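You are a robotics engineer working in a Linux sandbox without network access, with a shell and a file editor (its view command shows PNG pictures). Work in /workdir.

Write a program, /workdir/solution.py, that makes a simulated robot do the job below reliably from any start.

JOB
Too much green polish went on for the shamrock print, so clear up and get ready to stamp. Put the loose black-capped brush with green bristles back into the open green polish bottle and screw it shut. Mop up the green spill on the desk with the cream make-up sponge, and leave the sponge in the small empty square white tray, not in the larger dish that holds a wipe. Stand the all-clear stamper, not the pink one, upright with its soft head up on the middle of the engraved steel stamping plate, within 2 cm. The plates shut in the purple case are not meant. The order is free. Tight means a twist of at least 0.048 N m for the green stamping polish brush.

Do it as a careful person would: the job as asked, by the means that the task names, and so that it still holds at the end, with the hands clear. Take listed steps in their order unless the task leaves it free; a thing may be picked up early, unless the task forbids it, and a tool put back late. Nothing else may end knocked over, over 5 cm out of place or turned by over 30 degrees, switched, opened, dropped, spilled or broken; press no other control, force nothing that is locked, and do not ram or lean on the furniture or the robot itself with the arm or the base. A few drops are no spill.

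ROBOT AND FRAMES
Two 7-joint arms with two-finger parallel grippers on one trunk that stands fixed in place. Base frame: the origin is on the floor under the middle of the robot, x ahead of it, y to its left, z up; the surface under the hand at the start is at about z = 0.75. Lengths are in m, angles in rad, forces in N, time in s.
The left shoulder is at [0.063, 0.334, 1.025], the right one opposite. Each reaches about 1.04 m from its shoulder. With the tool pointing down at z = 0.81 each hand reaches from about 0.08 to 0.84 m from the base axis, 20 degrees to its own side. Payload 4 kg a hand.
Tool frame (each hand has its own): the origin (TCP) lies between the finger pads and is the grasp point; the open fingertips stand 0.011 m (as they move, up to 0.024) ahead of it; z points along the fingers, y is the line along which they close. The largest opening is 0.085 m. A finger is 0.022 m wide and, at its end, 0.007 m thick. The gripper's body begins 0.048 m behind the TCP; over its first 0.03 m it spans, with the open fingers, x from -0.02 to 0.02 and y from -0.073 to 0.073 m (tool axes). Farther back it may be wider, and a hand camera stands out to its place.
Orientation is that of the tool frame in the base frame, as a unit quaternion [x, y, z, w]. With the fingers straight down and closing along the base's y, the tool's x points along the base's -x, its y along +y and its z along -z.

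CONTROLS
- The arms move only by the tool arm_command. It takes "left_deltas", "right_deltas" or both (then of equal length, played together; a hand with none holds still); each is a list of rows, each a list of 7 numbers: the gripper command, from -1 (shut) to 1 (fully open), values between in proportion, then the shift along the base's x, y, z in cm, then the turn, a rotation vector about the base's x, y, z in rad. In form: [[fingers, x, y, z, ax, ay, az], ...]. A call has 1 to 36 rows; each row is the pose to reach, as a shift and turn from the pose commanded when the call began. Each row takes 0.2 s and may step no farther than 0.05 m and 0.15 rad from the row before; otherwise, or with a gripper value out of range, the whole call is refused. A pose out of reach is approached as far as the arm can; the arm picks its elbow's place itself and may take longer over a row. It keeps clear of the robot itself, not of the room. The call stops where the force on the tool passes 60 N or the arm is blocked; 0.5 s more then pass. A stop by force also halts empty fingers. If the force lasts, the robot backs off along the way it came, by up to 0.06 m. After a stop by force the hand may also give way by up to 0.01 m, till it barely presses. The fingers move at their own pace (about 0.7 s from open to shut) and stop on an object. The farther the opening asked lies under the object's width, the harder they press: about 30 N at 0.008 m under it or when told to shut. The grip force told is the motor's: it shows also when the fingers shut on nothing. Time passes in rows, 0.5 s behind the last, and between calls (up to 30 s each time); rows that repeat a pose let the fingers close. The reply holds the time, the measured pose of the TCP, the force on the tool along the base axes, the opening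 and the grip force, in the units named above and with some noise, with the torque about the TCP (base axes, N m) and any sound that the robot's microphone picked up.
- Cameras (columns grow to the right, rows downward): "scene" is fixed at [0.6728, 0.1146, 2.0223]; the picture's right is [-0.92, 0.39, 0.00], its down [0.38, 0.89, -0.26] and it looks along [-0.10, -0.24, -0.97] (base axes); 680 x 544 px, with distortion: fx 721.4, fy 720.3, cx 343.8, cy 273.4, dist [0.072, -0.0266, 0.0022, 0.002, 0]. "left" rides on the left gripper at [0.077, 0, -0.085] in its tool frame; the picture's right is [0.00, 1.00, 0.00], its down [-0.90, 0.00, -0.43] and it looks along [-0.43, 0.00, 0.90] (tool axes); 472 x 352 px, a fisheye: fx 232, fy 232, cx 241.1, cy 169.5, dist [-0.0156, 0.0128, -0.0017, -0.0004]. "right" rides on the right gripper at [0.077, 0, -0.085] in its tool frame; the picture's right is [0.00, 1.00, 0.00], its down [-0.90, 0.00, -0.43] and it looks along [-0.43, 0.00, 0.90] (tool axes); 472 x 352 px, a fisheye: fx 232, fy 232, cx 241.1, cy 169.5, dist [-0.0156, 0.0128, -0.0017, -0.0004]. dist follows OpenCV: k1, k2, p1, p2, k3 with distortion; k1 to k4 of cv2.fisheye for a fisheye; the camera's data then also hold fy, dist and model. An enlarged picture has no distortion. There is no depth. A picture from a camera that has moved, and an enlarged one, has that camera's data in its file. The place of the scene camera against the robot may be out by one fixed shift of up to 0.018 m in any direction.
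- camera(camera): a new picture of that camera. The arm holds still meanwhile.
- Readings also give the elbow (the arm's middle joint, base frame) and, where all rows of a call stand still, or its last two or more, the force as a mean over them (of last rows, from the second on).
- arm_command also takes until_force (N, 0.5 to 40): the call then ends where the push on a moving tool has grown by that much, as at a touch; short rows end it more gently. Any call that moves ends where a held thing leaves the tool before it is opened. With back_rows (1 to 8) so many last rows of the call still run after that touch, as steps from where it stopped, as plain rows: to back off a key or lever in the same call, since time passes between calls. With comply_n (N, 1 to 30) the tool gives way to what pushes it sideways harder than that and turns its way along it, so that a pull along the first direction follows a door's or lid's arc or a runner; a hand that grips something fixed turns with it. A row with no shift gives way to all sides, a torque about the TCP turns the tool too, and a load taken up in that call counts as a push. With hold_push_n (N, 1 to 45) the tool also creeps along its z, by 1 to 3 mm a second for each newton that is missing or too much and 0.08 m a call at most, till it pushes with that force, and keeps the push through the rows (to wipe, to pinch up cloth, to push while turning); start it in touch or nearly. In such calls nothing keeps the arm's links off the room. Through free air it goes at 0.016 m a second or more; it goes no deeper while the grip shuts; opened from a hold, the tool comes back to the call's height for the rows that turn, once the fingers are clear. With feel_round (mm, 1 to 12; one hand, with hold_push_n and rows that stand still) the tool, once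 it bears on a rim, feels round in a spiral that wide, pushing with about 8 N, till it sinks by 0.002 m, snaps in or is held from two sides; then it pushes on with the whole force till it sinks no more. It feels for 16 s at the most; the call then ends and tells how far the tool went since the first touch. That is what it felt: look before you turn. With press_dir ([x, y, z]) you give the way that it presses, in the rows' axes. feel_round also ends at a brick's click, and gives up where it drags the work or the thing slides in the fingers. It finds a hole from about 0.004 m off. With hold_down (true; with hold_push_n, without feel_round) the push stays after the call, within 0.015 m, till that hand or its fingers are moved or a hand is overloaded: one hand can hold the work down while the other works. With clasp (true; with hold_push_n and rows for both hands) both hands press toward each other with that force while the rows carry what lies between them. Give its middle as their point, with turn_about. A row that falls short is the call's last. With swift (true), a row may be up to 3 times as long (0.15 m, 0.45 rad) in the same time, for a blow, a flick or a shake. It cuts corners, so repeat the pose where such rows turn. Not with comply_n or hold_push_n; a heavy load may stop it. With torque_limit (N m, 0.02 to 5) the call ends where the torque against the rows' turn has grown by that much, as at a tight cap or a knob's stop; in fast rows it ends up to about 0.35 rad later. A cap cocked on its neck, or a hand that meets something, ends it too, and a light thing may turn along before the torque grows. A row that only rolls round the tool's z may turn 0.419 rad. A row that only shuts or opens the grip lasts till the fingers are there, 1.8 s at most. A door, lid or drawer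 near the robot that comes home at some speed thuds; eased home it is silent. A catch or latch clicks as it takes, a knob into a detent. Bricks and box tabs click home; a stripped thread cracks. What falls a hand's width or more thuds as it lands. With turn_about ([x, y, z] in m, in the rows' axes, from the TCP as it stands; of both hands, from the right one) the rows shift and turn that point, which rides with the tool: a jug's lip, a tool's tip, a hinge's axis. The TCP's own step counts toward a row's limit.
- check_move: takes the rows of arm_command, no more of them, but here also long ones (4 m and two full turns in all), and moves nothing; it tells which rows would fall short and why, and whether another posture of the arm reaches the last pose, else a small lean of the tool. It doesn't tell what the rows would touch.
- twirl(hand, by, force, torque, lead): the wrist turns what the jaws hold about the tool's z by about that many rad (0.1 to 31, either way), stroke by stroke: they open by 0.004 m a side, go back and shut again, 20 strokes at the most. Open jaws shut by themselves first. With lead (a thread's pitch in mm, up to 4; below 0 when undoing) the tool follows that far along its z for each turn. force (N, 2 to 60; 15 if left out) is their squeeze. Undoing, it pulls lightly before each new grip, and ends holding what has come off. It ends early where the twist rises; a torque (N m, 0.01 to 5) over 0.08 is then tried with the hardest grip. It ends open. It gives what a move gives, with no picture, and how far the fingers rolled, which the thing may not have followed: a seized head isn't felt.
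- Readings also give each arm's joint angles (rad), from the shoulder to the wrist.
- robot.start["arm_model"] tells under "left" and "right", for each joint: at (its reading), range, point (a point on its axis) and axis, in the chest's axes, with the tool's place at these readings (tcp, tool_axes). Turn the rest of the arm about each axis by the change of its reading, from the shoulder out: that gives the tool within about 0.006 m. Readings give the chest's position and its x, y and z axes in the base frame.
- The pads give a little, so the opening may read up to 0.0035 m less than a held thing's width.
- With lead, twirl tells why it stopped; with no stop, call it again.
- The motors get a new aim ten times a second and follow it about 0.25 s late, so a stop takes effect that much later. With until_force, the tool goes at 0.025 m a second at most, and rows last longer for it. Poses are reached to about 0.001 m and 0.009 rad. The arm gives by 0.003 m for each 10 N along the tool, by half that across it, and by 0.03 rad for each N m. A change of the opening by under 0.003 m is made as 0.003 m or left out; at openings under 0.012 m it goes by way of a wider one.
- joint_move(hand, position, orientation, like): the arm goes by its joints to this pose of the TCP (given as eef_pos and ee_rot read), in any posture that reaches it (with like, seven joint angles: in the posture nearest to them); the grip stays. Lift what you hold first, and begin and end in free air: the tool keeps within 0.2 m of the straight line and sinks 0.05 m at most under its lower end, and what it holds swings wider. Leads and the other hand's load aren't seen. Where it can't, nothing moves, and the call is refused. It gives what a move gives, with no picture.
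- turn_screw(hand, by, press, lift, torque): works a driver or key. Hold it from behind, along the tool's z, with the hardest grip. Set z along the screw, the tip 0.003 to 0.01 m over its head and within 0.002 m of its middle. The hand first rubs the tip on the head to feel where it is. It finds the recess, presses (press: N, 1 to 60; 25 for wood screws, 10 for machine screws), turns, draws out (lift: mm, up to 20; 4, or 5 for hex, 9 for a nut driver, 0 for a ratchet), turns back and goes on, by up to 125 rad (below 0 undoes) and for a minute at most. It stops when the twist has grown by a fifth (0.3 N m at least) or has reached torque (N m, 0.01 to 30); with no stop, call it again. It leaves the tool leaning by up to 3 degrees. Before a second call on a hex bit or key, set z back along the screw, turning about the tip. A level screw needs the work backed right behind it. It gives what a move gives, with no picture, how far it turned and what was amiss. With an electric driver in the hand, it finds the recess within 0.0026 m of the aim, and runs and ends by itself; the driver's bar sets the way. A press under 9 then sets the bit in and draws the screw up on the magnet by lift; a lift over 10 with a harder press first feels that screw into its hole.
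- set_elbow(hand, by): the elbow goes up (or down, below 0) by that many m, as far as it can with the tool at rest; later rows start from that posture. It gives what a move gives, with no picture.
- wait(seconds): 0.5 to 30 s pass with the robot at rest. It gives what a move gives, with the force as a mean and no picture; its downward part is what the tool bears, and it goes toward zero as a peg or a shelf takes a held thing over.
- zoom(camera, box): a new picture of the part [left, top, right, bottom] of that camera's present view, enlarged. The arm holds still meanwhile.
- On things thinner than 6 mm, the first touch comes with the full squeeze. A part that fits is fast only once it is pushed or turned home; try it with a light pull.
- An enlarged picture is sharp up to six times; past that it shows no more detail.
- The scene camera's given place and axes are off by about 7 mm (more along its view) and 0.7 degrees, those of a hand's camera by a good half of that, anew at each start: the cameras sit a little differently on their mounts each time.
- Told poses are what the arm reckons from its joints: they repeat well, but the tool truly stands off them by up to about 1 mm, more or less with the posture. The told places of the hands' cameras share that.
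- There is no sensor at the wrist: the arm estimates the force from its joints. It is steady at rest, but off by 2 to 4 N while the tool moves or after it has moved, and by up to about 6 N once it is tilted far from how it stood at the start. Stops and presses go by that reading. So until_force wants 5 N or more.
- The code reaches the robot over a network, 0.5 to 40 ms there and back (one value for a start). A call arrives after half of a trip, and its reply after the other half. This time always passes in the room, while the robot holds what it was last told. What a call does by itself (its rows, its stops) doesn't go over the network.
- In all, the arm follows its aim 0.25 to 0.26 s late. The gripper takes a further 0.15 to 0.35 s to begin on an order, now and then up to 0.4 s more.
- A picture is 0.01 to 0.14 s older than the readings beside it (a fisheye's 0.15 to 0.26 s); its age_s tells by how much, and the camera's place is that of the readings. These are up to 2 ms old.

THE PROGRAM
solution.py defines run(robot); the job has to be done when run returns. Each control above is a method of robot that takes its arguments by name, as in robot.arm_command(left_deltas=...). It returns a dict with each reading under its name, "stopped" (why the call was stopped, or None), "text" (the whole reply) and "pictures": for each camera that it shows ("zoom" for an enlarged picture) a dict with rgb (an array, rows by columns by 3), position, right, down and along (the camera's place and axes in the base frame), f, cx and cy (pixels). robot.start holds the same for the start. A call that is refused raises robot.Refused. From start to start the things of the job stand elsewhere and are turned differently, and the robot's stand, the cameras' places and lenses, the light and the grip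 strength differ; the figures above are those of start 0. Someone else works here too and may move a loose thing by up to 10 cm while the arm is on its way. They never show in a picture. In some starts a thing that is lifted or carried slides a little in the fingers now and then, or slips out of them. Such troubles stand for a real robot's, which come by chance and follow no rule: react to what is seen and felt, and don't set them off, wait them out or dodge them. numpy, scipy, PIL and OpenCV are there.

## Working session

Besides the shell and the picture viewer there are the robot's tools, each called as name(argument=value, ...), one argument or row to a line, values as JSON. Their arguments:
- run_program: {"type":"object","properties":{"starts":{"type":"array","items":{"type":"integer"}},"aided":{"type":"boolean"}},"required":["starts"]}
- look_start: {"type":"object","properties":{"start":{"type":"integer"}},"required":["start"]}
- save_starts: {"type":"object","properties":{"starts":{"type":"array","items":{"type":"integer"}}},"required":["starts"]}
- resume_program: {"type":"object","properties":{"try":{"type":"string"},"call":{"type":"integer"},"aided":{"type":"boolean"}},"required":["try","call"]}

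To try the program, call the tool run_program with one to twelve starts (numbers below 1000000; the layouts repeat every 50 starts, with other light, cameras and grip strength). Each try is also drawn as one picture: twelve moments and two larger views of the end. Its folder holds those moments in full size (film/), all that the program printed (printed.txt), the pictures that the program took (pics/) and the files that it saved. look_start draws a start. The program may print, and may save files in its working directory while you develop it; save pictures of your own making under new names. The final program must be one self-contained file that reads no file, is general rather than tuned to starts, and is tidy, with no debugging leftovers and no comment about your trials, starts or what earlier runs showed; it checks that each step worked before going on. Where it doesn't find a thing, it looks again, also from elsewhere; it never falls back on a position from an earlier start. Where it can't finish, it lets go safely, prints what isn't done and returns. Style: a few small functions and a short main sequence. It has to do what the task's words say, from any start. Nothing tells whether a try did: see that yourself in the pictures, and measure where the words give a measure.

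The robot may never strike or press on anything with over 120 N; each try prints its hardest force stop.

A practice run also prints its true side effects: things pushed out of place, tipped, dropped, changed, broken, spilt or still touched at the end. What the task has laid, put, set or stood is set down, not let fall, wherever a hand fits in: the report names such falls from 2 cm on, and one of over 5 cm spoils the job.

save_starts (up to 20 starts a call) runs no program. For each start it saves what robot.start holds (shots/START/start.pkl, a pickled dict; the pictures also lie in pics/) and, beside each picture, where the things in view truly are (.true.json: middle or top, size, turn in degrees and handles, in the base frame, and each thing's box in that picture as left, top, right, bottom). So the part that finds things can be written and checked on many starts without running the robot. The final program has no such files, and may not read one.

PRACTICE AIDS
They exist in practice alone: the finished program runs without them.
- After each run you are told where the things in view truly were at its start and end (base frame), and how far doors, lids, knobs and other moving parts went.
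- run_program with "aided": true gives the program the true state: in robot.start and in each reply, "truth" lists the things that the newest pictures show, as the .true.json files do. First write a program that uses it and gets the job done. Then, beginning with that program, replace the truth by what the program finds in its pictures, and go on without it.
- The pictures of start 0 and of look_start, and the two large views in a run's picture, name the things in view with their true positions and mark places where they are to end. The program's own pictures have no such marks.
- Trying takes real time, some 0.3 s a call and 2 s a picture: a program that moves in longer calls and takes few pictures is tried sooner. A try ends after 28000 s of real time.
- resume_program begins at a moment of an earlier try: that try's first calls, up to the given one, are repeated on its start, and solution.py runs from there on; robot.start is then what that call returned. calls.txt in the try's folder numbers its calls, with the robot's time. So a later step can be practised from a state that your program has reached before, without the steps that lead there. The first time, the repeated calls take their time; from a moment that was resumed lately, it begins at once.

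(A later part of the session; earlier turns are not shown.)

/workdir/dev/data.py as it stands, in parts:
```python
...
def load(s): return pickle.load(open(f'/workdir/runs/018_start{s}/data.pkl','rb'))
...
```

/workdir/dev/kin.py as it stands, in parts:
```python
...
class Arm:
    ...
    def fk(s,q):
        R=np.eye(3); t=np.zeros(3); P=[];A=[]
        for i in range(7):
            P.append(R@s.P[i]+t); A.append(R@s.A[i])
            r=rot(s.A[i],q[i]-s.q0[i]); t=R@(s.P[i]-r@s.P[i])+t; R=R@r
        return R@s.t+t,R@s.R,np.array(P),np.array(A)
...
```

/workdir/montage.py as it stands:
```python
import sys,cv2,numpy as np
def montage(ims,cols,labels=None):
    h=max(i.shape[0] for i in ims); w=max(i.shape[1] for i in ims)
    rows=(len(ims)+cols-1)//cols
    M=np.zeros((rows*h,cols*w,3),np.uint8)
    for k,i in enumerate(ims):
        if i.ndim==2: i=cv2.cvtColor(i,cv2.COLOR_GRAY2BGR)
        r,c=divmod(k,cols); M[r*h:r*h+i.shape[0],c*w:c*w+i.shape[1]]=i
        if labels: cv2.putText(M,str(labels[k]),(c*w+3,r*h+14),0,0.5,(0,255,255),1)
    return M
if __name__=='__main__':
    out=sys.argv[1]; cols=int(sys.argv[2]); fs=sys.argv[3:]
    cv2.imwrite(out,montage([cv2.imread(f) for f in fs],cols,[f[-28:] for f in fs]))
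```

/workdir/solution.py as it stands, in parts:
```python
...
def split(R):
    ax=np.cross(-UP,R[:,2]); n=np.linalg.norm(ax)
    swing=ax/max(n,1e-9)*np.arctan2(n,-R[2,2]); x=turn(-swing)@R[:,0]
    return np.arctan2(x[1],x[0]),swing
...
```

```bash
cd /workdir; for r in 010 011 012 013 014 015; do echo "## $r"; cut -c1-230 runs/${r}_start3/printed.txt | head -30; done
```

```text
## 010
right -> [ 0.656 -0.233  0.85 ] err [-0.1  0.3  0.1] rot 0.0035 F [-1.6, -0.6, -0.5] open 0.0304 0.1 q [-0.25  1.1  -1.06  1.13  0.92  1.37  0.89] None 66.5
right -> [ 0.656 -0.233  0.813] err [-0.2  0.2  0.2] rot 0.0045 F [-0.3, 0.5, -0.8] open 0.0304 0.0 q [-0.25  1.15 -1.02  1.16  0.94  1.3   0.87] None 67.8
right grip 0.0 0.016 24.5 69.1
right -> [ 0.6559 -0.2336  0.8134] err [ 0.5  0.3 -0.2] rot 0.002 F [-4.5, -0.5, 12.1] open 0.016 25.2 q [-0.25  1.14 -1.02  1.16  0.94  1.29  0.87] None 70.4
[ 0.6564 -0.2333  0.8132] [-0.06, -0.22, 0.05]
right -> [ 0.6564 -0.2333  0.8132] err [ 0.2  0.5 -0.4] rot 0.0054 F [-4.6, -1.1, 11.7] open 0.016 24.3 q [-0.19  1.06 -0.81  1.18  0.75  1.19 -0.04] None 72.9
[ 0.6566 -0.2328  0.8128] [0.07, -0.11, 0.08]
    [('bottle', [0.657, -0.233, 0.768], 18.0, 0, [0.751, 0.785]), (' brush', [0.657, -0.233, 0.783], -157.0, 0, [0.759, 0.807])]
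right -> [ 0.6566 -0.2328  0.8128] err [ 0.8  0.9 -0.5] rot 0.0056 F [-0.8, 3.0, 11.4] open 0.016 24.7 q [-0.1   0.99 -0.57  1.18  0.53  1.1  -0.92] None 75.4
[ 0.6574 -0.2319  0.8123] [-0.21, 0.08, 0.16]
    [('bottle', [0.658, -0.233, 0.768], 18.0, 0, [0.751, 0.785]), (' brush', [0.658, -0.233, 0.783], 146.0, 0, [0.759, 0.807])]
right -> [ 0.6574 -0.2319  0.8123] err [ 0.7 -0.2 -0.2] rot 0.0093 F [-3.8, 1.2, 11.2] open 0.016 25.1 q [ 0.01  0.94 -0.3   1.18  0.28  1.05 -1.77] None 78.0
[ 0.6581 -0.2321  0.8121] [0.03, -0.48, 0.01]
    [('bottle', [0.658, -0.233, 0.768], 17.0, 1, [0.751, 0.785]), (' brush', [0.658, -0.233, 0.782], 89.0, 1, [0.758, 0.806])]
right grip 0.03 0.03 0.1 79.7
right -> [ 0.656 -0.233  0.813] err [0.6 0.5 0.1] rot 0.0035 F [-2.1, 0.7, -2.9] open 0.03 0.1 q [-0.22  1.11 -0.93  1.17  0.86  1.25  0.9 ] None 85.5
right grip 0.0 0.0152 24.7 86.8
right -> [ 0.6565 -0.233   0.8132] err [ 0.8  0.4 -0.3] rot 0.0057 F [-6.1, 0.9, 12.1] open 0.0152 24.6 q [-0.22  1.11 -0.93  1.17  0.86  1.24  0.9 ] None 88.1
[ 0.6573 -0.2326  0.8129] [-0.15, -0.43, -0.04]
right -> [ 0.6573 -0.2326  0.8129] err [ 0.4  0.1 -0.3] rot 0.0088 F [-3.8, -0.7, 11.6] open 0.0152 25.4 q [-0.15  1.03 -0.7   1.17  0.65  1.16  0.01] None 90.6
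[ 0.6577 -0.2325  0.8126] [0.01, -0.35, 0.16]
    [('bottle', [0.658, -0.233, 0.768], 17.0, 0, [0.751, 0.785]), (' brush', [0.658, -0.233, 0.782], 32.0, 0, [0.758, 0.806])]
right -> [ 0.6577 -0.2325  0.8126] err [ 0.6  0.  -0.6] rot 0.0078 F [-3.0, -0.9, 11.1] open 0.0152 25.2 q [-0.06  0.97 -0.46  1.18  0.43  1.08 -0.86] None 93.2
[ 0.6583 -0.2325  0.812 ] [0.09, -0.03, 0.04]
    [('bottle', [0.658, -0.233, 0.768], 16.0, 1, [0.751, 0.785]), (' brush', [0.658, -0.233, 0.782], -25.0, 1, [0.757, 0.806])]
right -> [ 0.6583 -0.2325  0.812 ] err [ 0.4  0.2 -0.5] rot 0.0086 F [-4.4, 0.1, 11.5] open 0.0152 24.8 q [ 0.06  0.93 -0.2   1.19  0.18  1.03 -1.7 ] None 95.7
[ 0.6587 -0.2323  0.8115] [0.09, -0.32, 0.1]
    [('bottle', [0.659, -0.233, 0.768], 16.0, 1, [0.751, 0.785]), (' brush', [0.659, -0.233, 0.781], -82.0, 1, [0.757, 0.805])]
right grip 0.03 0.0304 0.0 97.9
right -> [ 0.656 -0.233  0.813] err [-0.6  0.2  0.4] rot 0.004 F [0.2, 0.0, -1.3] open 0.0304 0.1 q [-0.2   1.07 -0.84  1.17  0.78  1.21  0.94] None 103.7
## 011
lim 0.02 push None turned 0.22 mz 0.06 fz -2.4 stopped in row 5 (right hand): the torque grew by the amount asked; the commanded pose is 
lim 0.04 push None turned 0.18 mz 0.11 fz -1.2 stopped in row 4 (right hand): the torque grew by the amount asked; the commanded pose is 
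lim 0.06 push None turned 0.8 mz 0.07 fz -2.7 
lim 0.08 push None turned 0.63 mz -0.13 fz -0.8 stopped in row 10 (right hand): the torque grew by the amount asked; the commanded pose is
right grip 0.0 0.0163 25.4 155.1
lim 0.04 push 12 turned 0.0 mz -0.06 fz 0.5 stopped in row 2 (right hand): the torque grew by the amount asked; the commanded pose is 
lim 0.06 push 12 turned 0.05 mz 0.12 fz -1.0 stopped in row 2 (right hand): the torque grew by the amount asked; the commanded pose is 
lim 0.09 push 12 turned 0.08 mz 0.04 fz -0.5 stopped in row 3 (right hand): the torque grew by the amount asked; the commanded pose is 
lim 0.13 push 12 turned 0.15 mz -0.19 fz -1.6 stopped in row 4 (right hand): the torque grew by the amount asked; the commanded pose is 
lim 0.2 push 12 turned 0.12 mz 0.02 fz -0.6 stopped in row 3 (right hand): the torque grew by the amount asked; the commanded pose is 
   rel 69.0 -162.0 [0.664, -0.232, 0.768]
right grip 0.03 0.0304 0.1 162.8
right grip 0.0 0.0152 25.0 165.6
lim 0.04 push 20 turned 0.02 mz 0.06 fz -0.5 stopped in row 2 (right hand): the torque grew by the amount asked; the commanded pose is 
lim 0.06 push 20 turned 0.11 mz -0.02 fz -0.5 stopped in row 3 (right hand): the torque grew by the amount asked; the commanded pose is 
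lim 0.09 push 20 turned 0.17 mz -0.11 fz 0.2 stopped in row 4 (right hand): the torque grew by the amount asked; the commanded pose is 
lim 0.13 push 20 turned 0.03 mz -0.01 fz 0.9 stopped in row 2 (right hand): the torque grew by the amount asked; the commanded pose is 
lim 0.2 push 20 turned 0.19 mz -0.02 fz -0.1 stopped in row 4 (right hand): the torque grew by the amount asked; the commanded pose is 
   rel 62.0 173.0 [0.668, -0.235, 0.768]
right grip 0.03 0.0304 0.0 173.5
right grip 0.0 0.0163 24.6 176.3
lim 0.04 push 30 turned 0.79 mz 0.11 fz 29.2 
lim 0.06 push 30 turned 0.26 mz 0.11 fz 1.2 stopped in row 5 (right hand): the torque grew by the amount asked; the commanded pose is 
lim 0.09 push 30 turned 0.08 mz -0.1 fz 0.7 stopped in row 3 (right hand): the torque grew by the amount asked; the commanded pose is 
lim 0.13 push 30 turned 0.11 mz 0.02 fz -1.0 stopped in row 3 (right hand): the torque grew by the amount asked; the commanded pose is 
lim 0.2 push 30 turned 0.27 mz -0.12 fz 1.5 stopped in row 5 (right hand): the torque grew by the amount asked; the commanded pose is 
   rel 63.0 87.0 [0.673, -0.24, 0.768]
right grip 0.03 0.0304 0.1 186.7
['clock: 196.1', 'fingers rolled: 2.007', 'strokes: 2']
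   rel 62.0 -27.0 [0.659, -0.233, 0.768]
## 012
   rel 69.0 -139.0 [0.659, -0.233, 0.768] [0.756, 0.804]
push 0 mz -0.002 +- 0.017 sd 0.1 fz -0.7 [0.08, -0.11, 0.02, 0.06, 0.19, -0.07, -0.04, 0.02, 0.06, 0.09, 0.25, -0.13]
   rel 69.0 -139.0 [0.659, -0.233, 0.768] [0.756, 0.804]
right grip 0.03 0.03 0.0 197.9
right grip 0.0 0.0163 24.8 206.1
push 8 mz 0.004 +- 0.015 sd 0.089 fz 7.8 [0.1, 0.01, -0.14, 0.05, 0.04, 0.16, 0.04, 0.02, 0.15, -0.05, 0.0, -0.04]
   rel 69.0 15.0 [0.662, -0.235, 0.768] [0.756, 0.804]
right grip 0.03 0.0304 0.0 263.3
right grip 0.0 0.0156 24.8 271.4
push 14 mz -0.019 +- 0.013 sd 0.075 fz 13.9 [0.01, 0.0, -0.01, 0.13, -0.05, -0.21, 0.01, -0.04, -0.06, -0.06, 0.13, 0.04]
   rel 62.0 177.0 [0.667, -0.237, 0.768] [0.756, 0.804]
right grip 0.03 0.0304 0.1 328.8
right grip 0.0 0.0163 24.9 336.9
push 22 mz 0.03 +- 0.015 sd 0.09 fz 21.9 [0.03, -0.18, 0.16, 0.02, 0.06, -0.01, -0.13, 0.04, 0.06, 0.0, 0.09, -0.04]
   rel 62.0 -7.0 [0.675, -0.24, 0.768] [0.756, 0.804]
right grip 0.03 0.0296 0.0 394.5
right grip 0.0 0.0163 24.4 402.6
push 30 mz 0.064 +- 0.014 sd 0.084 fz 29.9 [0.07, -0.03, 0.02, 0.12, -0.01, -0.09, 0.09, -0.05, 0.09, -0.05, 0.23, 0.18]
   rel 62.0 173.0 [0.687, -0.246, 0.768] [0.755, 0.804]
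right grip 0.03 0.0296 0.1 460.3
## 013
   rel 62.0 173.0 [0.687, -0.246, 0.768] [0.756, 0.804]
right grip 0 0.0281 24.6 467.0
left -> [ 0.57 -0.09  0.88] err [1.1 0.7 1.3] rot 0.0059 F [-0.6, 0.7, -0.3] open 0.0851 0.1 q [ 0.24  1.22 -0.47  2.08  0.32 -1.49  0.46] None 476.1
right -> [ 0.64 -0.16  0.93] err [ 0.7 -1.2 -0.8] rot 0.0034 F [-2.3, 0.4, -0.1] open 0.0281 24.7 q [ 0.14  0.82 -0.36  1.04  0.3   1.32  0.58] None 478.3
   rel 62.0 -144.0 [0.645, -0.155, 0.911] [0.898, 0.947]
left -> [ 0.6351 -0.1451  0.88  ] err [-0.6005 -0.8995 -0.5   ] rot 0.0037 F [-1.1, 0.7, 1.1] open 0.0505 0.1 q [ 0.3   1.26 -0.48  1.79  0.3  -1.31  0.4 ] None 479.8
left grip 0 0.0 19.4 481.5
   rel 62.0 -144.0 [0.645, -0.154, 0.911] [0.898, 0.946]
{'by': 1.0, 'force': 15, 'torque': 0.05, 'lead': 2.7} ['clock: 487.5', 'fingers rolled: 0.995', 'strokes: 1']
   rel 62.0 158.0 [0.65, -0.16, 0.907] [0.895, 0.943]
{'by': 1.0, 'force': 15, 'torque': 0.08, 'lead': 2.7} ['clock: 493.8', 'heard: thud', 'fingers rolled: 0.995', 'strokes: 1']
   rel 190.0 180.0 [0.663, -0.275, 0.765] [0.753, 0.775]
{'by': -1.5, 'force': 15, 'lead': -2.7} ['clock: 496.5', 'fingers rolled: 0.0', 'strokes: 0', 'stopped: the jaws are shut, and hold nothing']
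   rel 190.0 180.0 [0.663, -0.275, 0.765] [0.753, 0.775]
{'by': 2.0, 'force': 15, 'torque': 0.02, 'lead': 2.7} ['clock: 498.5', 'fingers rolled: 0.0', 'strokes: 0', 'stopped: the jaws are shut, and hold nothing']
   rel 190.0 180.0 [0.663, -0.275, 0.765] [0.753, 0.775]
{'by': 2.0, 'force': 15, 'torque': 0.03, 'lead': 2.7} ['clock: 500.5', 'fingers rolled: 0.0', 'strokes: 0', 'stopped: the jaws are shut, and hold nothing']
   rel 190.0 180.0 [0.663, -0.275, 0.765] [0.753, 0.775]
{'by': 2.0, 'force': 15, 'torque': 0.04, 'lead': 2.7} ['clock: 502.5', 'fingers rolled: 0.0', 'strokes: 0', 'stopped: the jaws are shut, and hold nothing']
   rel 190.0 180.0 [0.663, -0.275, 0.765] [0.753, 0.775]
{'by': 2.0, 'force': 15, 'torque': 0.05, 'lead': 2.7} ['clock: 504.5', 'fingers rolled: 0.0', 'strokes: 0', 'stopped: the jaws are shut, and hold nothing']
   rel 190.0 180.0 [0.663, -0.275, 0.765] [0.753, 0.775]
{'by': 2.0, 'force': 15, 'torque': 0.06, 'lead': 2.7} ['clock: 506.6', 'fingers rolled: 0.0', 'strokes: 0', 'stopped: the jaws are shut, and hold nothing']
   rel 190.0 180.0 [0.663, -0.275, 0.765] [0.753, 0.775]
{'by': 2.0, 'force': 15, 'torque': 0.08, 'lead': 2.7} ['clock: 508.6', 'fingers rolled: 0.0', 'strokes: 0', 'stopped: the jaws are shut, and hold nothing']
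   rel 190.0 180.0 [0.663, -0.275, 0.765] [0.753, 0.775]
{'by': 2.0, 'force': 15, 'torque': 0.12, 'lead': 2.7} ['clock: 510.6', 'fingers rolled: 0.0', 'strokes: 0', 'stopped: the jaws are shut, and hold nothing']
   rel 190.0 180.0 [0.663, -0.275, 0.765] [0.753, 0.775]
## 014
   rel 62.0 173.0 [0.686, -0.246, 0.768] [0.755, 0.804] tcp [ 0.684  -0.2402  0.8068] (np.float64(-1.335421812996856), array([-0.0048, -0.0319,  0.    ])) [-0.9, 0.0, 29.6]
right grip 0.03 0.0296 0.1 461.3
   rel 62.0 173.0 [0.686, -0.246, 0.768] [0.756, 0.804] tcp [ 0.6834 -0.2403  0.8075] (np.float64(-1.3354218129968558), array([-0.0063, -0.0307,  0.    ])) [-1.1, 0.0, -0.6]
right -> [ 0.686 -0.246  0.813] err [ -8.7   0.6 -25.7] rot 0.0287 F [-1.1, 1.6, -1.2] open 0.0304 0.1 q [-0.    1.01 -0.33  1.13  0.36  1.04  0.69] None 465.7
   rel 63.0 -145.0 [0.682, -0.241, 0.768] [0.756, 0.804] tcp [ 0.6773 -0.2454  0.7873] (np.float64(1.0454900132527805), array([-0.0213, -0.0192,  0.    ])) [-1.1, 1.6, -1.2]
right -> [ 0.686 -0.246  0.813] err [-0.2 -0.6 -0.1] rot 0.0049 F [-1.0, -0.4, -0.5] open 0.0304 0.1 q [-0.02  1.01 -0.35  1.04  0.33  1.14  0.73] None 466.4
   rel 62.0 -144.0 [0.683, -0.242, 0.768] [0.756, 0.804] tcp [ 0.6858 -0.2466  0.8129] (np.float64(1.051686546405163), array([-0.0017, -0.001 ,  0.    ])) [-1.0, -0.4, -0.5]
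## 015
   rel 62.0 -144.0 [0.683, -0.242, 0.768] [0.756, 0.804]
right grip 0 0.016 24.8 469.5
   rel 62.0 -143.0 [0.64, -0.16, 0.886] [0.874, 0.922]
left grip 0 0.027 24.7 484.1
   rel 62.0 -143.0 [0.64, -0.16, 0.886] [0.874, 0.922]
{'by': 1.0, 'force': 15, 'torque': 0.05, 'lead': 2.7} ['fingers rolled: 0.017', 'strokes: 2', 'stopped: the twist at the wrist rose to the torque asked for']
   rel 66.0 -143.0 [0.64, -0.16, 0.886] [0.874, 0.922]
{'by': 1.0, 'force': 15, 'torque': 0.08, 'lead': 2.7} ['fingers rolled: 0.035', 'strokes: 2', 'stopped: the twist at the wrist rose to the torque asked for']
   rel 63.0 -143.0 [0.64, -0.16, 0.886] [0.874, 0.922]
{'by': -1.5, 'force': 15, 'lead': -2.7} ['fingers rolled: -1.501', 'strokes: 2']
   rel 149.0 -143.0 [0.64, -0.16, 0.886] [0.874, 0.922]
{'by': 2.0, 'force': 15, 'torque': 0.02, 'lead': 2.7} ['fingers rolled: 1.047', 'strokes: 3', 'stopped: the twist at the wrist rose to the torque asked for']
   rel 85.0 -143.0 [0.64, -0.16, 0.886] [0.874, 0.922]
{'by': 2.0, 'force': 15, 'torque': 0.03, 'lead': 2.7} ['fingers rolled: 0.035', 'strokes: 2', 'stopped: the twist at the wrist rose to the torque asked for']
   rel 81.0 -142.0 [0.64, -0.16, 0.886] [0.874, 0.922]
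{'by': 2.0, 'force': 15, 'torque': 0.04, 'lead': 2.7} ['fingers rolled: 0.052', 'strokes: 2', 'stopped: the twist at the wrist rose to the torque asked for']
   rel 79.0 -142.0 [0.64, -0.16, 0.886] [0.874, 0.922]
{'by': 2.0, 'force': 15, 'torque': 0.05, 'lead': 2.7} ['fingers rolled: 0.035', 'strokes: 2', 'stopped: the twist at the wrist rose to the torque asked for']
   rel 69.0 -142.0 [0.64, -0.16, 0.886] [0.874, 0.922]
{'by': 2.0, 'force': 15, 'torque': 0.06, 'lead': 2.7} ['fingers rolled: 0.035', 'strokes: 2', 'stopped: the twist at the wrist rose to the torque asked for']
   rel 65.0 -142.0 [0.64, -0.16, 0.886] [0.874, 0.922]
{'by': 2.0, 'force': 15, 'torque': 0.08, 'lead': 2.7} ['fingers rolled: 0.052', 'strokes: 2', 'stopped: the twist at the wrist rose to the torque asked for']
   rel 63.0 -142.0 [0.64, -0.16, 0.886] [0.874, 0.922]
{'by': 2.0, 'force': 15, 'torque': 0.12, 'lead': 2.7} ['fingers rolled: 0.035', 'strokes: 2', 'stopped: the twist at the wrist rose to the torque asked for']
   rel 63.0 -142.0 [0.64, -0.16, 0.886] [0.874, 0.922]
```

```bash
cd /workdir/dev; cat > t10.py <<'E'
from kin import *
import json,glob
A=Arm('right'); print(A.lim.T)
for q4 in (0.2,0.5,2.0,2.3,2.5,A.lim[3,1]):
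    t,R,P,_=A.fk([0,0.4,0,q4,0,1.3,0]); print(q4,np.linalg.norm(t-0.3095*R[:,2]-[0.063,-0.334,1.025]).round(3))
L=[];T=[]
for s in range(40):
    st=pickle.load(open(f'../shots/{s}/start.pkl','rb')); L.append(st['left_eef_pos']+st['right_eef_pos'])
    d={}
    for f in glob.glob(f'../shots/{s}/pics/*.true.json'):
        j=json.load(open(f)); j=j if isinstance(j,list) else j.get('things',j)
        for t in j:
            c=t.get('centre')
            if t['name']=='bead tray': d['t']=c[:2]
            if t['name']=='stamping polish bottle' and c[2]<0.77: d['b']=c[:2]
            if t['name']=='nail stamper' and c[2]>0.776: d['s']=c[:2]
            if t['name']=='spring stamping plate': d['p']=c[:2]
    f=lambda k:(f"{k} {d[k][0]:.2f},{d[k][1]:+.2f} ({np.hypot(d[k][0]-.063,d[k][1]+.334):.2f})" if k in d else k+' -'+' '*16)
    print(s,*[f(k) for k in 'tbsp'],sep='  ')
print(np.min(L,0),np.max(L,0))
E
python t10.py; cd ..; ls runs/016_start1 runs/017_start1 runs/016_start1/pics runs/017_start1/pics runs/009_start3/pics; cat dev/e4.py
```

```text
[[-3.054 -2.199 -3.054  0.035 -3.054 -2.042 -3.054]
 [ 3.054  2.199  3.054  2.531  3.054  2.042  3.054]]
0.2 0.73
0.5 0.711
2.0 0.404
2.3 0.313
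2.5 0.25
2.53073 0.24
0  t 0.44,-0.40 (0.39)  b 0.78,-0.20 (0.73)  s 0.74,-0.28 (0.68)  p 0.67,-0.12 (0.64)
1  t 0.46,-0.37 (0.40)  b 0.69,-0.23 (0.63)  s 0.68,-0.06 (0.67)  p 0.77,-0.07 (0.75)
2  t 0.43,-0.26 (0.38)  b 0.66,-0.30 (0.60)  s 0.63,-0.20 (0.58)  p 0.77,-0.12 (0.74)
3  t 0.42,-0.13 (0.41)  b 0.66,-0.23 (0.60)  s 0.53,-0.09 (0.53)  p 0.67,-0.12 (0.64)
4  t 0.32,-0.07 (0.37)  b 0.61,-0.01 (0.64)  s 0.59,-0.11 (0.57)  p 0.72,-0.12 (0.69)
5  t 0.33,-0.24 (0.28)  b 0.77,-0.28 (0.71)  s 0.82,-0.09 (0.80)  p 0.72,-0.17 (0.68)
6  t 0.33,-0.30 (0.27)  b 0.78,-0.15 (0.74)  s 0.67,-0.25 (0.61)  p 0.72,-0.12 (0.69)
7  t 0.36,-0.39 (0.30)  b 0.59,-0.20 (0.54)  s 0.62,-0.14 (0.59)  p 0.72,-0.07 (0.71)
8  t 0.41,-0.15 (0.39)  b 0.85,-0.30 (0.79)  s 0.76,-0.01 (0.76)  p 0.77,-0.12 (0.74)
9  t 0.52,-0.28 (0.46)  b 0.58,-0.05 (0.59)  s 0.73,-0.16 (0.68)  p 0.72,-0.07 (0.71)
10  t 0.35,-0.28 (0.30)  b 0.64,-0.00 (0.67)  s 0.78,-0.19 (0.73)  p 0.72,-0.07 (0.71)
11  t 0.33,-0.23 (0.28)  b 0.63,+0.00 (0.66)  s 0.78,-0.22 (0.72)  p 0.67,-0.12 (0.64)
12  t 0.35,-0.21 (0.31)  b 0.54,-0.20 (0.50)  s 0.63,+0.01 (0.67)  p 0.67,-0.12 (0.64)
13  t 0.52,-0.20 (0.47)  b 0.68,+0.04 (0.72)  s 0.75,-0.27 (0.69)  p 0.72,-0.12 (0.69)
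14  t 0.52,-0.36 (0.45)  b 0.63,-0.12 (0.61)  s 0.64,-0.28 (0.58)  p 0.72,-0.12 (0.69)
15  t 0.38,-0.38 (0.32)  b 0.60,-0.03 (0.61)  s 0.82,-0.26 (0.76)  p 0.72,-0.17 (0.68)
16  t 0.48,-0.40 (0.42)  b 0.62,-0.06 (0.62)  s 0.67,-0.28 (0.61)  p 0.72,-0.12 (0.69)
17  t 0.48,-0.35 (0.42)  b 0.66,-0.22 (0.61)  s 0.85,-0.16 (0.81)  p 0.77,-0.12 (0.74)
18  t 0.45,-0.37 (0.38)  b 0.66,-0.04 (0.67)  s 0.82,-0.35 (0.76)  p 0.77,-0.17 (0.72)
19  t 0.34,-0.14 (0.34)  b 0.61,-0.19 (0.56)  s 0.55,-0.13 (0.52)  p 0.67,-0.12 (0.64)
20  t 0.34,+0.02 (0.45)  b 0.64,-0.14 (0.61)  s 0.67,-0.20 (0.62)  p 0.72,-0.07 (0.71)
21  t 0.51,-0.34 (0.44)  b 0.72,-0.16 (0.68)  s 0.81,-0.17 (0.76)  p 0.72,-0.07 (0.71)
22  t 0.50,-0.27 (0.44)  b 0.79,-0.20 (0.74)  s 0.65,-0.17 (0.60)  p 0.77,-0.12 (0.74)
23  t 0.37,-0.22 (0.33)  b 0.65,-0.23 (0.60)  s 0.88,-0.15 (0.84)  p 0.77,-0.17 (0.72)
24  t 0.47,-0.41 (0.41)  b 0.78,-0.15 (0.73)  s 0.60,-0.10 (0.59)  p 0.72,-0.12 (0.69)
25  t 0.32,-0.43 (0.28)  b 0.75,-0.30 (0.69)  s 0.71,-0.06 (0.70)  p 0.72,-0.17 (0.68)
26  t 0.38,-0.11 (0.39)  b 0.62,-0.12 (0.60)  s 0.78,-0.21 (0.73)  p 0.72,-0.12 (0.69)
27  t 0.32,+0.00 (0.42)  b 0.64,-0.14 (0.61)  s 0.61,-0.25 (0.56)  p 0.72,-0.12 (0.69)
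28  t 0.45,-0.23 (0.40)  b 0.86,-0.11 (0.83)  s 0.66,-0.12 (0.63)  p 0.77,-0.07 (0.75)
29  t 0.48,-0.35 (0.42)  b 0.74,-0.22 (0.68)  s 0.81,-0.13 (0.78)  p 0.72,-0.07 (0.71)
30  t 0.58,-0.12 (0.56)  b 0.63,+0.02 (0.67)  s 0.69,-0.25 (0.63)  p 0.77,-0.12 (0.74)
31  t 0.50,-0.35 (0.43)  b 0.67,-0.06 (0.67)  s 0.61,-0.23 (0.56)  p 0.72,-0.17 (0.68)
32  t 0.40,-0.16 (0.38)  b 0.58,-0.14 (0.55)  s 0.74,-0.22 (0.68)  p 0.72,-0.07 (0.71)
33  t 0.49,-0.33 (0.43)  b 0.66,-0.11 (0.63)  s 0.66,-0.01 (0.67)  p 0.72,-0.12 (0.69)
34  t 0.44,-0.26 (0.38)  b 0.73,-0.18 (0.68)  s 0.80,-0.27 (0.74)  p 0.72,-0.12 (0.69)
35  t 0.52,-0.13 (0.50)  b 0.63,-0.03 (0.65)  s 0.81,-0.14 (0.77)  p 0.72,-0.07 (0.71)
36  t 0.36,-0.38 (0.30)  b 0.77,-0.12 (0.74)  s 0.56,-0.24 (0.51)  p 0.67,-0.07 (0.66)
37  t 0.29,-0.40 (0.24)  b 0.61,-0.13 (0.58)  s 0.71,-0.30 (0.65)  p 0.67,-0.17 (0.63)
38  t 0.43,-0.45 (0.38)  b 0.65,+0.04 (0.70)  s 0.61,-0.29 (0.55)  p 0.72,-0.12 (0.69)
39  t 0.48,-0.28 (0.42)  b 0.78,-0.17 (0.73)  s 0.81,-0.06 (0.80)  p 0.72,-0.12 (0.69)
[ 0.374  0.019  0.986  0.406 -0.406  0.983] [ 0.536  0.211  1.087  0.553 -0.185  1.088]
runs/009_start3/pics:
037_zoom.json
037_zoom.png
040_right.json
040_right.png
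041_zoom.json
041_zoom.png
042_left.json
042_left.png
043_zoom.json
043_zoom.png
046_right.json
046_right.png
047_zoom.json
047_zoom.png
048_left.json
048_left.png
049_zoom.json
049_zoom.png
051_right.json
051_right.png
052_zoom.json
052_zoom.png
053_left.json
053_left.png
054_zoom.json
054_zoom.png
056_left.json
056_left.png
057_zoom.json
057_zoom.png
060_right.json
060_right.png
061_zoom.json
061_zoom.png
062_left.json
062_left.png
063_zoom.json
063_zoom.png

runs/016_start1:
calls.txt
film
film.png
pics
printed.txt
solution.py

runs/016_start1/pics:
000_left.json
000_left.png
000_right.json
000_right.png
000_scene.json
000_scene.png
011_zoom.json
011_zoom.png
012_right.json
012_right.png
013_zoom.json
013_zoom.png
020_zoom.json
020_zoom.png
021_right.json
021_right.png
022_zoom.json
022_zoom.png
035_zoom.json
035_zoom.png
036_right.json
036_right.png
037_zoom.json
037_zoom.png

runs/017_start1:
calls.txt
film
film.png
pics
printed.txt
solution.py

runs/017_start1/pics:
038_zoom.json
038_zoom.png
041_right.json
041_right.png
042_zoom.json
042_zoom.png
048_right.json
048_right.png
049_zoom.json
049_zoom.png
060_right.json
060_right.png
061_zoom.json
061_zoom.png
def run(robot):
    L,R=Hand(robot,'left'),Hand(robot,'right')
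    Hand.last=robot.wait(seconds=0.5); R.gap=0.0
    mouth=np.array([0.656,-0.233,0.786])
    def look(right=True):
        if right: c0=R.shot(); zoom_at(robot,'right',c0,mouth+UP*0.0,45)
        c0=L.shot(); zoom_at(robot,'left',c0,mouth+UP*0.0,40); print([t for t in Hand.last['truth'] if 'green' in t['name'] or t['name']=='stamping polish bottle' and t['centre'][2]<0.77])
    p=R.pos+[0.001,0,0]
    R.move(p-UP*0.012,step=0.003,until_force=6); look()
    R.move(p-UP*0.036,step=0.002,until_force=6,show=True); look()
    R.grip(0.035); look()
    R.move(R.pos+UP*0.06); look(False)
    R.move([0.656,-0.233,0.87],tool(rad(0)))
    look()
```

```bash
cd /workdir; python montage.py view/a.png 4 runs/016_start1/pics/{022,037}_zoom.png runs/017_start1/pics/{042,049,061}_zoom.png runs/009_start3/pics/{041,043,047,049,052,054,063}_zoom.png
```

```text
(no output)
```

View /workdir/view/a.png

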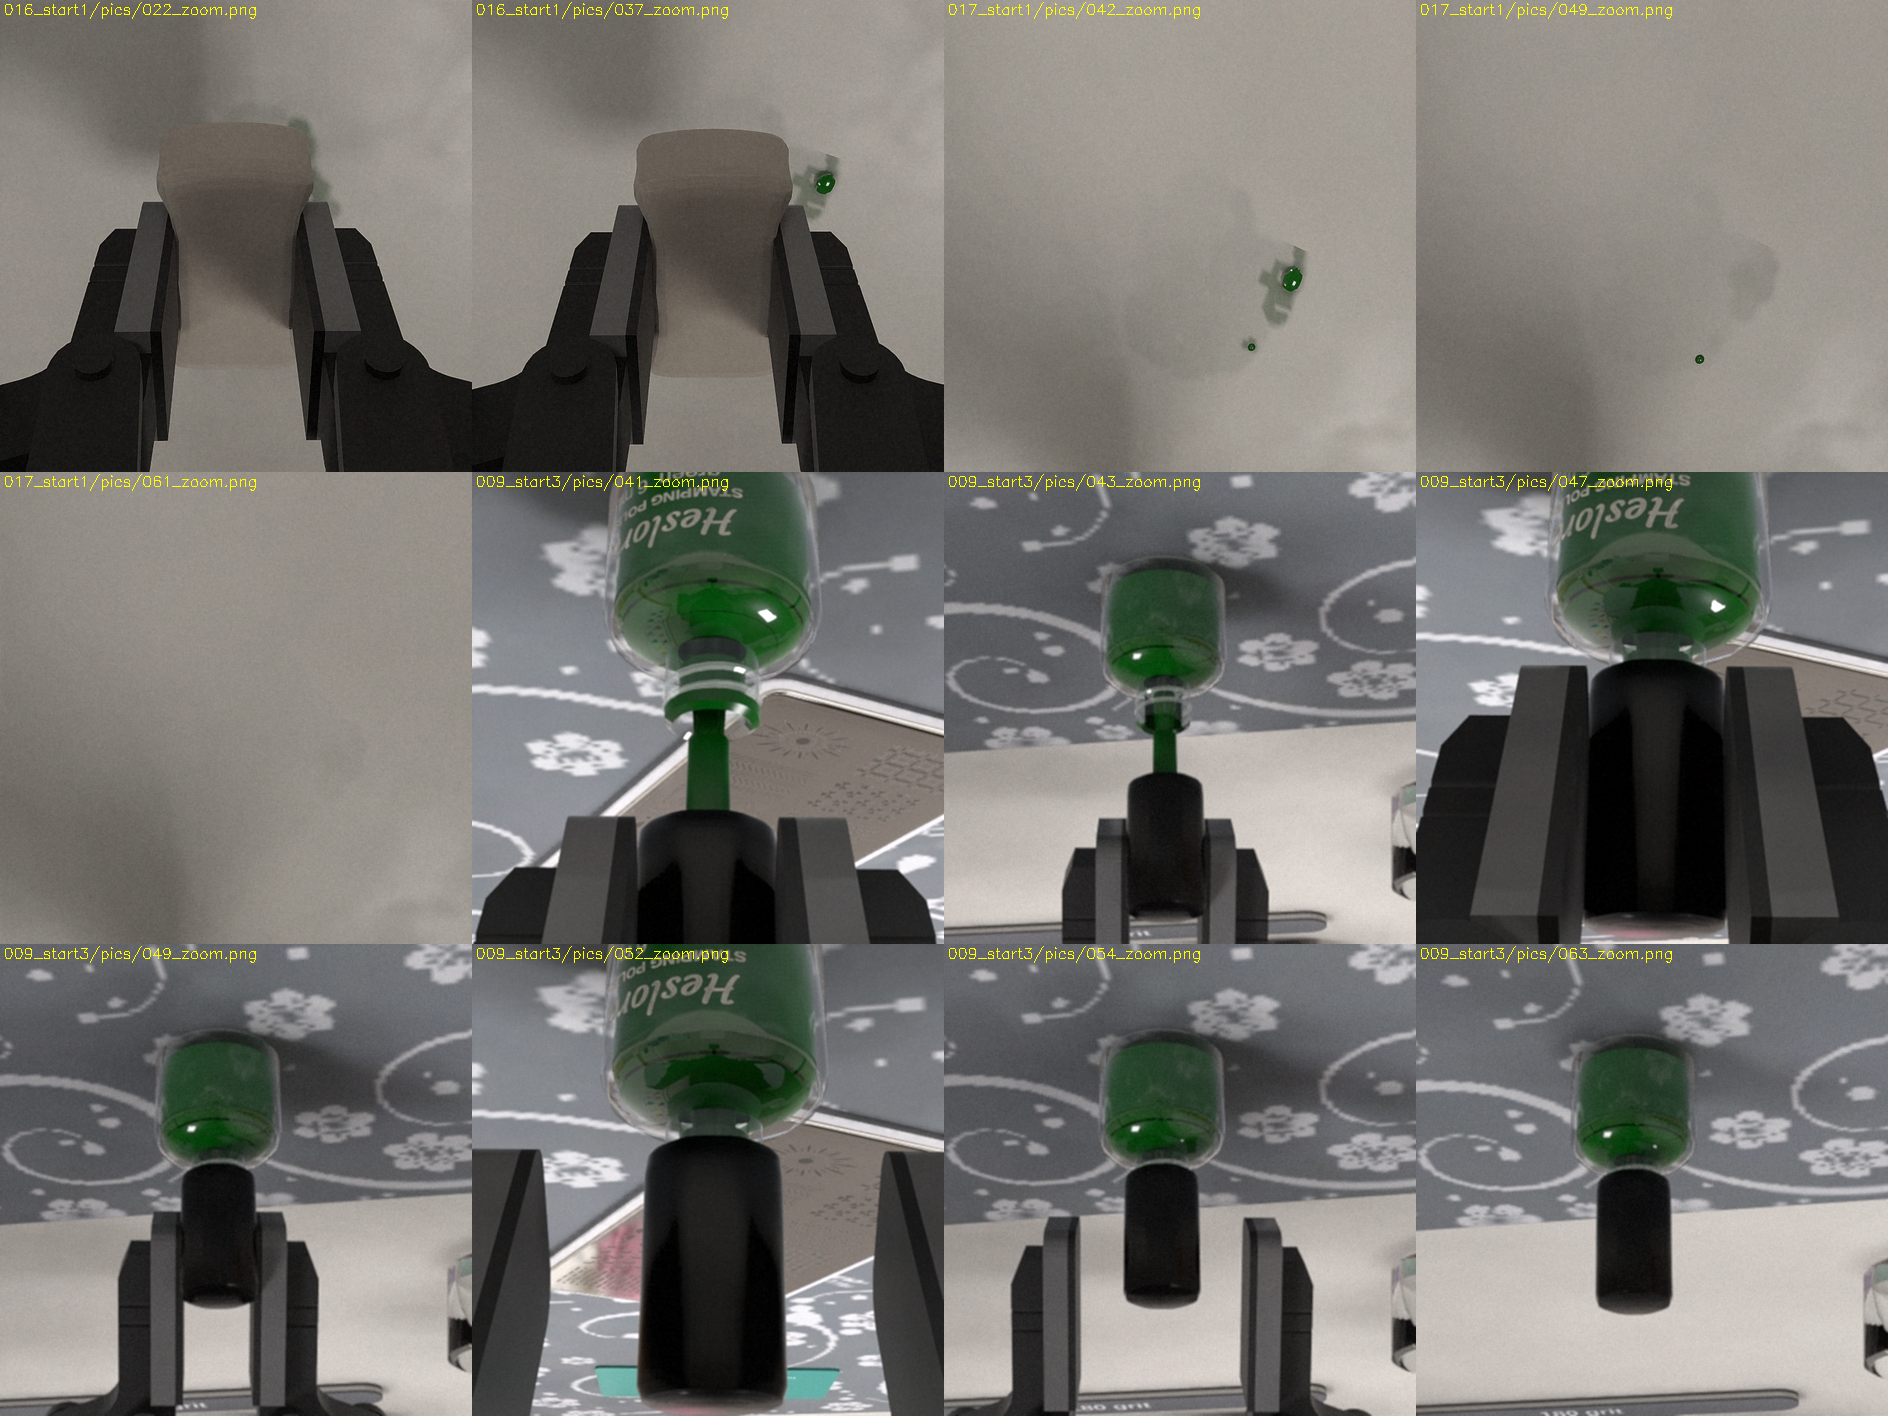

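```bash
cd /workdir; rm src/d_rim.py; cat > src/a_geom.py <<'E'
"""Mop up the green spill, close the green polish and stand the clear stamper on the plate.

The right hand does the work; the left one lends its camera.
"""
from itertools import combinations, product

import cv2
import numpy as np
from scipy.optimize import least_squares, minimize
from scipy.spatial.transform import Rotation

UP = np.array([0.0, 0.0, 1.0])
rad = np.radians

# Heights and sizes, in m.
DESK, MAT, PLATE = 0.750, 0.752, 0.754
WORK_AREA = (np.array([0.6, -0.1]), 0.38)                   # middle and half width
BRUSH_LENGTH, CAP_LENGTH, CAP_RADIUS = 0.048, 0.028, 0.0076
MOUTH, CAP_LOOSE, CAP_SHUT = 0.034, 0.056, 0.052            # above the bottle's foot
SPONGE_SIZE = np.array([0.042, 0.029, 0.022])
PLATE_SIZE = np.array([0.122, 0.062])                       # along the middle of its rim
BULK = {"bottle": (0.014, 0.810), "stamper": (0.017, 0.803), "brush": (0.026, 0.770),
        "sponge": (0.026, 0.776), "tray": (0.042, 0.762)}   # radius and top


class Trouble(Exception):
    """A step did not work as it should."""


# ---------------------------------------------------------------- geometry

def level(angle):
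    return np.array([np.cos(angle), np.sin(angle), 0.0])


def bearing(vector):
    return np.arctan2(vector[1], vector[0])


def wrap(angle):
    return (angle + np.pi) % (2 * np.pi) - np.pi


def turn(rotvec):
    return Rotation.from_rotvec(rotvec).as_matrix()


def at_height(point, z):
    return np.array([point[0], point[1], z])


def apart(a, b):
    """Level distance between points."""
    return np.linalg.norm(np.asarray(a)[..., :2] - np.asarray(b)[..., :2], axis=-1)


def grid(middle, half, step, z):
    """Points of a level square; rows run along x and columns along y."""
    line = step * np.arange(-round(half / step), round(half / step) + 1)
    x, y = np.meshgrid(middle[0] + line, middle[1] + line, indexing="ij")
    return np.stack([x, y, np.full_like(x, z)], axis=-1)


def outside(points, pose, size, corner=0.0):
    """How far points lie outside a rounded rectangle at pose (x, y, angle); below 0 inside."""
    over = np.abs((points - at_height(pose, 0)) @ turn(pose[2] * UP))[..., :2] - np.asarray(size) / 2 + corner
    return np.linalg.norm(np.maximum(over, 0), axis=-1) + np.minimum(over.max(axis=-1), 0) - corner


def swing_to(start, end):
    """Rotation vector of the shortest turn from one unit vector to another."""
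    axis = np.cross(start, end)
    return axis * np.arctan2(np.linalg.norm(axis), start @ end) / max(np.linalg.norm(axis), 1e-9)


def tool(heading, lean=0.0):
    """Tool axes with the camera's side toward `heading` and the fingers leaning that way from straight down."""
    z = np.sin(lean) * level(heading) - np.cos(lean) * UP
    x = np.cos(lean) * level(heading) + np.sin(lean) * UP
    return np.stack([x, np.cross(z, x), z], axis=1)


def heading_and_swing(rot):
    swing = swing_to(-UP, rot[:, 2])
    return bearing(turn(-swing) @ rot[:, 0]), swing


def first(options, trouble):
    for option in options:
        return option
    raise Trouble(trouble)


E
cat > src/b_view.py <<'E'
# ---------------------------------------------------------------- pictures

class View:
    """A hand camera's picture. `mount` is that camera's shared correction (shift and turn)."""

    def __init__(self, picture, mount):
        self.picture, self.mount = picture, mount
        self.rgb = picture["rgb"].astype(np.float32)
        self.fisheye = picture.get("model") == "fisheye"
        self.middle = np.array([picture["cx"], picture["cy"]])

    def pose(self):
        axes = np.stack([self.picture[name] for name in ("right", "down", "along")], axis=1)
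        return self.picture["position"] + axes @ self.mount[:3], axes @ turn(self.mount[3:])

    def project(self, points):
        place, axes = self.pose()
        local = (np.asarray(points) - place) @ axes
        off = np.maximum(np.hypot(local[..., 0], local[..., 1]), 1e-9)
        angle = np.arctan2(off, local[..., 2])
        if self.fisheye:
            radius = angle * np.polyval([*self.picture["dist"][::-1], 1.0], angle ** 2)
        else:
            radius = np.tan(np.minimum(angle, 1.5))
        return self.middle + local[..., :2] * (self.picture["f"] * radius / off)[..., None]

    def ground(self, pixels, z):
        """Where the rays through these pixels meet the height z."""
        flat = (pixels - self.middle) / self.picture["f"]
        if self.fisheye:
            flat = cv2.fisheye.undistortPoints(flat[None], np.eye(3), np.array(self.picture["dist"]))[0]
        place, axes = self.pose()
        rays = np.c_[flat, np.ones(len(flat))] @ axes.T
        return place + rays * (z - place[2]) / rays[:, 2:]

    def sample(self, image, points):
        """The image's values at a grid of points; NaN off the picture, at the lens's edge and near the fingers."""
        pixels = self.project(points).astype(np.float32)
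        values = cv2.remap(image, pixels, None, cv2.INTER_LINEAR, borderValue=np.nan)
        if self.fisheye:
            off = pixels - self.middle
            values[(np.hypot(off[..., 0], off[..., 1]) > 225) | (off[..., 1] > 22)] = np.nan
        return values


def blur(image, sigma):
    return cv2.GaussianBlur(image, (0, 0), sigma)


def brightness(view):
    return np.log(view.rgb.mean(axis=2) + 10)


def merged(views, colour, points):
    """The views' median of a colour at these points."""
    layers = np.ma.masked_invalid([view.sample(colour(view), points) for view in views])
    return np.ma.median(layers, axis=0).filled(0).astype(np.float32)


def pattern_matches(views):
    """Pairs of pixels, in two views each, that show the same bit of the mat's pattern."""
    step = 0.001
    points = grid(*WORK_AREA, step, MAT)
    tops = [view.sample(brightness(view), points) for view in views]
    tops = [blur(top, 1.2) - blur(top, 4) for top in tops]
    matches = []
    for (a, top_a), (b, top_b) in combinations(zip(views, tops), 2):
        both = cv2.erode(np.isfinite(top_a + top_b).astype(np.uint8), np.ones((9, 9)))
        one, other = (np.clip(128 + 400 * np.nan_to_num(top), 0, 255).astype(np.uint8) for top in (top_a, top_b))
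        here = cv2.goodFeaturesToTrack(one, 80, 0.15, 12, mask=both, blockSize=7)
        if here is None:
            continue
        there = cv2.calcOpticalFlowPyrLK(one, other, here, None, maxLevel=2)[0]
        back = cv2.calcOpticalFlowPyrLK(other, one, there, None, maxLevel=2)[0]
        good = np.linalg.norm(back - here, axis=2)[:, 0] < 0.3
        if good.sum() >= 8:
            here, there = (points[0, 0] + step * np.pad(p[good, 0, ::-1], ((0, 0), (0, 1))) for p in (here, there))
            matches.append((a, a.project(here), b, b.project(there)))
    return matches


def calibrate(views, mounts):
    """Correct the cameras' mounts in place, so that all views agree on the mat's pattern."""
    def misfit(values, matches):
        mounts[:] = values.reshape(mounts.shape)
        gaps = [(a.ground(here, MAT) - b.ground(there, MAT))[:, :2].ravel() for a, here, b, there in matches]
        return np.concatenate([*gaps, 0.02 * values])

    for scale in (0.001, 0.0004):
        best = least_squares(misfit, mounts.flatten(), args=(pattern_matches(views),),
                             loss="cauchy", f_scale=scale, x_scale=0.005, ftol=1e-4)
        mounts[:] = best.x.reshape(mounts.shape)


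E
cat > src/c_find.py <<'E'
# ---------------------------------------------------------------- colours, from 0 to 1

def ramp(value, low, high):
    return np.clip((value - low) / (high - low), 0, 1)


def green(view):
    r, g, b = blur(view.rgb, 0.7).transpose(2, 0, 1)
    teal = 0.4 * np.maximum(b - r, 0)
    return ramp((g - np.maximum(r, b) - teal) / (g + 25), 0.06, 0.2)


def lightness(view):
    """Brightness as a share of the picture's white."""
    grey = blur(view.rgb.max(axis=2), 1.0)
    return grey / np.percentile(grey, 90)


def black(view):
    return 1 - ramp(lightness(view), 0.18, 0.36)


def tint(view):
    """How much redder, and how much bluer, than the picture's white each pixel is."""
    r, g, b = np.log(blur(view.rgb, 1.0 if view.fisheye else 2.0) + 10).transpose(2, 0, 1)
    white = g > np.percentile(g, 60)
    return [each - np.median(each[white]) for each in (r - g, b - g)]


def cream(view):
    red = tint(view)[0]
    return ramp(red, 0.012, 0.03) * (1 - ramp(red, 0.09, 0.12)) * (lightness(view) > 0.35)


def coloured(view):
    return ramp(np.hypot(*tint(view)), 0.1, 0.2)


def green_film(view):
    """Even thin polish on the desk."""
    return ramp(-np.maximum(*tint(view)), 0.015, 0.045)


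# ---------------------------------------------------------------- shapes: (colour, corners), front part first

def rings(start, axis, profile):
    """Points of a round thing; `profile` lists (distance along its axis, radius)."""
    circle = np.array([level(a) for a in rad(np.arange(0, 360, 15))]) @ turn(swing_to(-UP, axis)).T
    return np.concatenate([start + along * axis + radius * circle for along, radius in profile])


def cap_points(top, axis):
    return rings(top, axis, [(0.0, 0.006), (0.002, 0.0073), (CAP_LENGTH, CAP_RADIUS)])


def stem_points(top, axis):
    return rings(top, axis, [(CAP_LENGTH, 0.002), (BRUSH_LENGTH, 0.002)])


def lying_brush(pose):
    """pose: x and y of its middle, and the way that the bristles point."""
    axis = level(pose[2])
    top = at_height(pose, MAT + 0.001 + CAP_RADIUS) - axis * BRUSH_LENGTH / 2
    return [(black, cap_points(top, axis)), (green, stem_points(top, axis))]


def hanging_brush(pose):
    """pose: x, y and z of the bristles' tip, and the tilt about x and y."""
    axis = turn([pose[3], pose[4], 0]) @ -UP
    top = pose[:3] - BRUSH_LENGTH * axis
    return [(None, cap_points(top, axis)), (green, stem_points(top, axis))]


def open_bottle(pose):
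    """pose: x, y and z of its foot."""
    profile = [(-0.004, 0.0112), (-0.024, 0.0112), (-0.027, 0.009), (-0.029, 0.004)]
    return [(green, rings(pose, -UP, profile))]


def capped_bottle(pose):
    """pose: x and y, and the height of the cap's top above the mat."""
    return [(black, cap_points(at_height(pose, MAT + pose[2]), -UP)), *open_bottle(at_height(pose, MAT))]


def lying_sponge(pose):
    """pose: x, y and the way of its long side."""
    corners = np.array(list(product((-0.5, 0.5), (-0.5, 0.5), (0, 1)))) * SPONGE_SIZE
    return [(cream, at_height(pose, DESK) + corners @ turn(pose[2] * UP).T)]


def fit(views, shape, guesses, steps):
    """The pose near the guesses where the shape's parts cover their colours best, and the worst part's cover."""
    maps = [{colour: blur(colour(view), 1.5) for colour, _ in shape(guesses[0]) if colour} for view in views]

    def cover(pose):
        found = []
        for view, colours in zip(views, maps):
            free = np.ones(view.rgb.shape[:2], np.float32)
            for colour, points in shape(pose):
                hull = cv2.convexHull(np.clip(view.project(points) * 16, -1e5, 1e5).astype(np.int32))
                part = cv2.fillConvexPoly(np.zeros(free.shape, np.uint8), hull, 255, cv2.LINE_AA, 4) * free / 255
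                free -= part
                if colour:
                    found.append(((part * colours[colour]).sum(), part.sum() + 1))
        return np.array(found)

    def cost(pose):
        return -(cover(pose) @ [1, -0.5]).sum()

    pose = min(guesses, key=cost)
    for size in (1.0, 0.3):
        simplex = pose + size * np.vstack([np.zeros(len(pose)), np.diag(steps)])
        pose = minimize(cost, pose, method="Nelder-Mead",
                        options={"initial_simplex": simplex, "xatol": 2e-4, "fatol": 1, "maxfev": 400}).x
    covered, whole = cover(pose).T
    return pose, (covered / whole).min()


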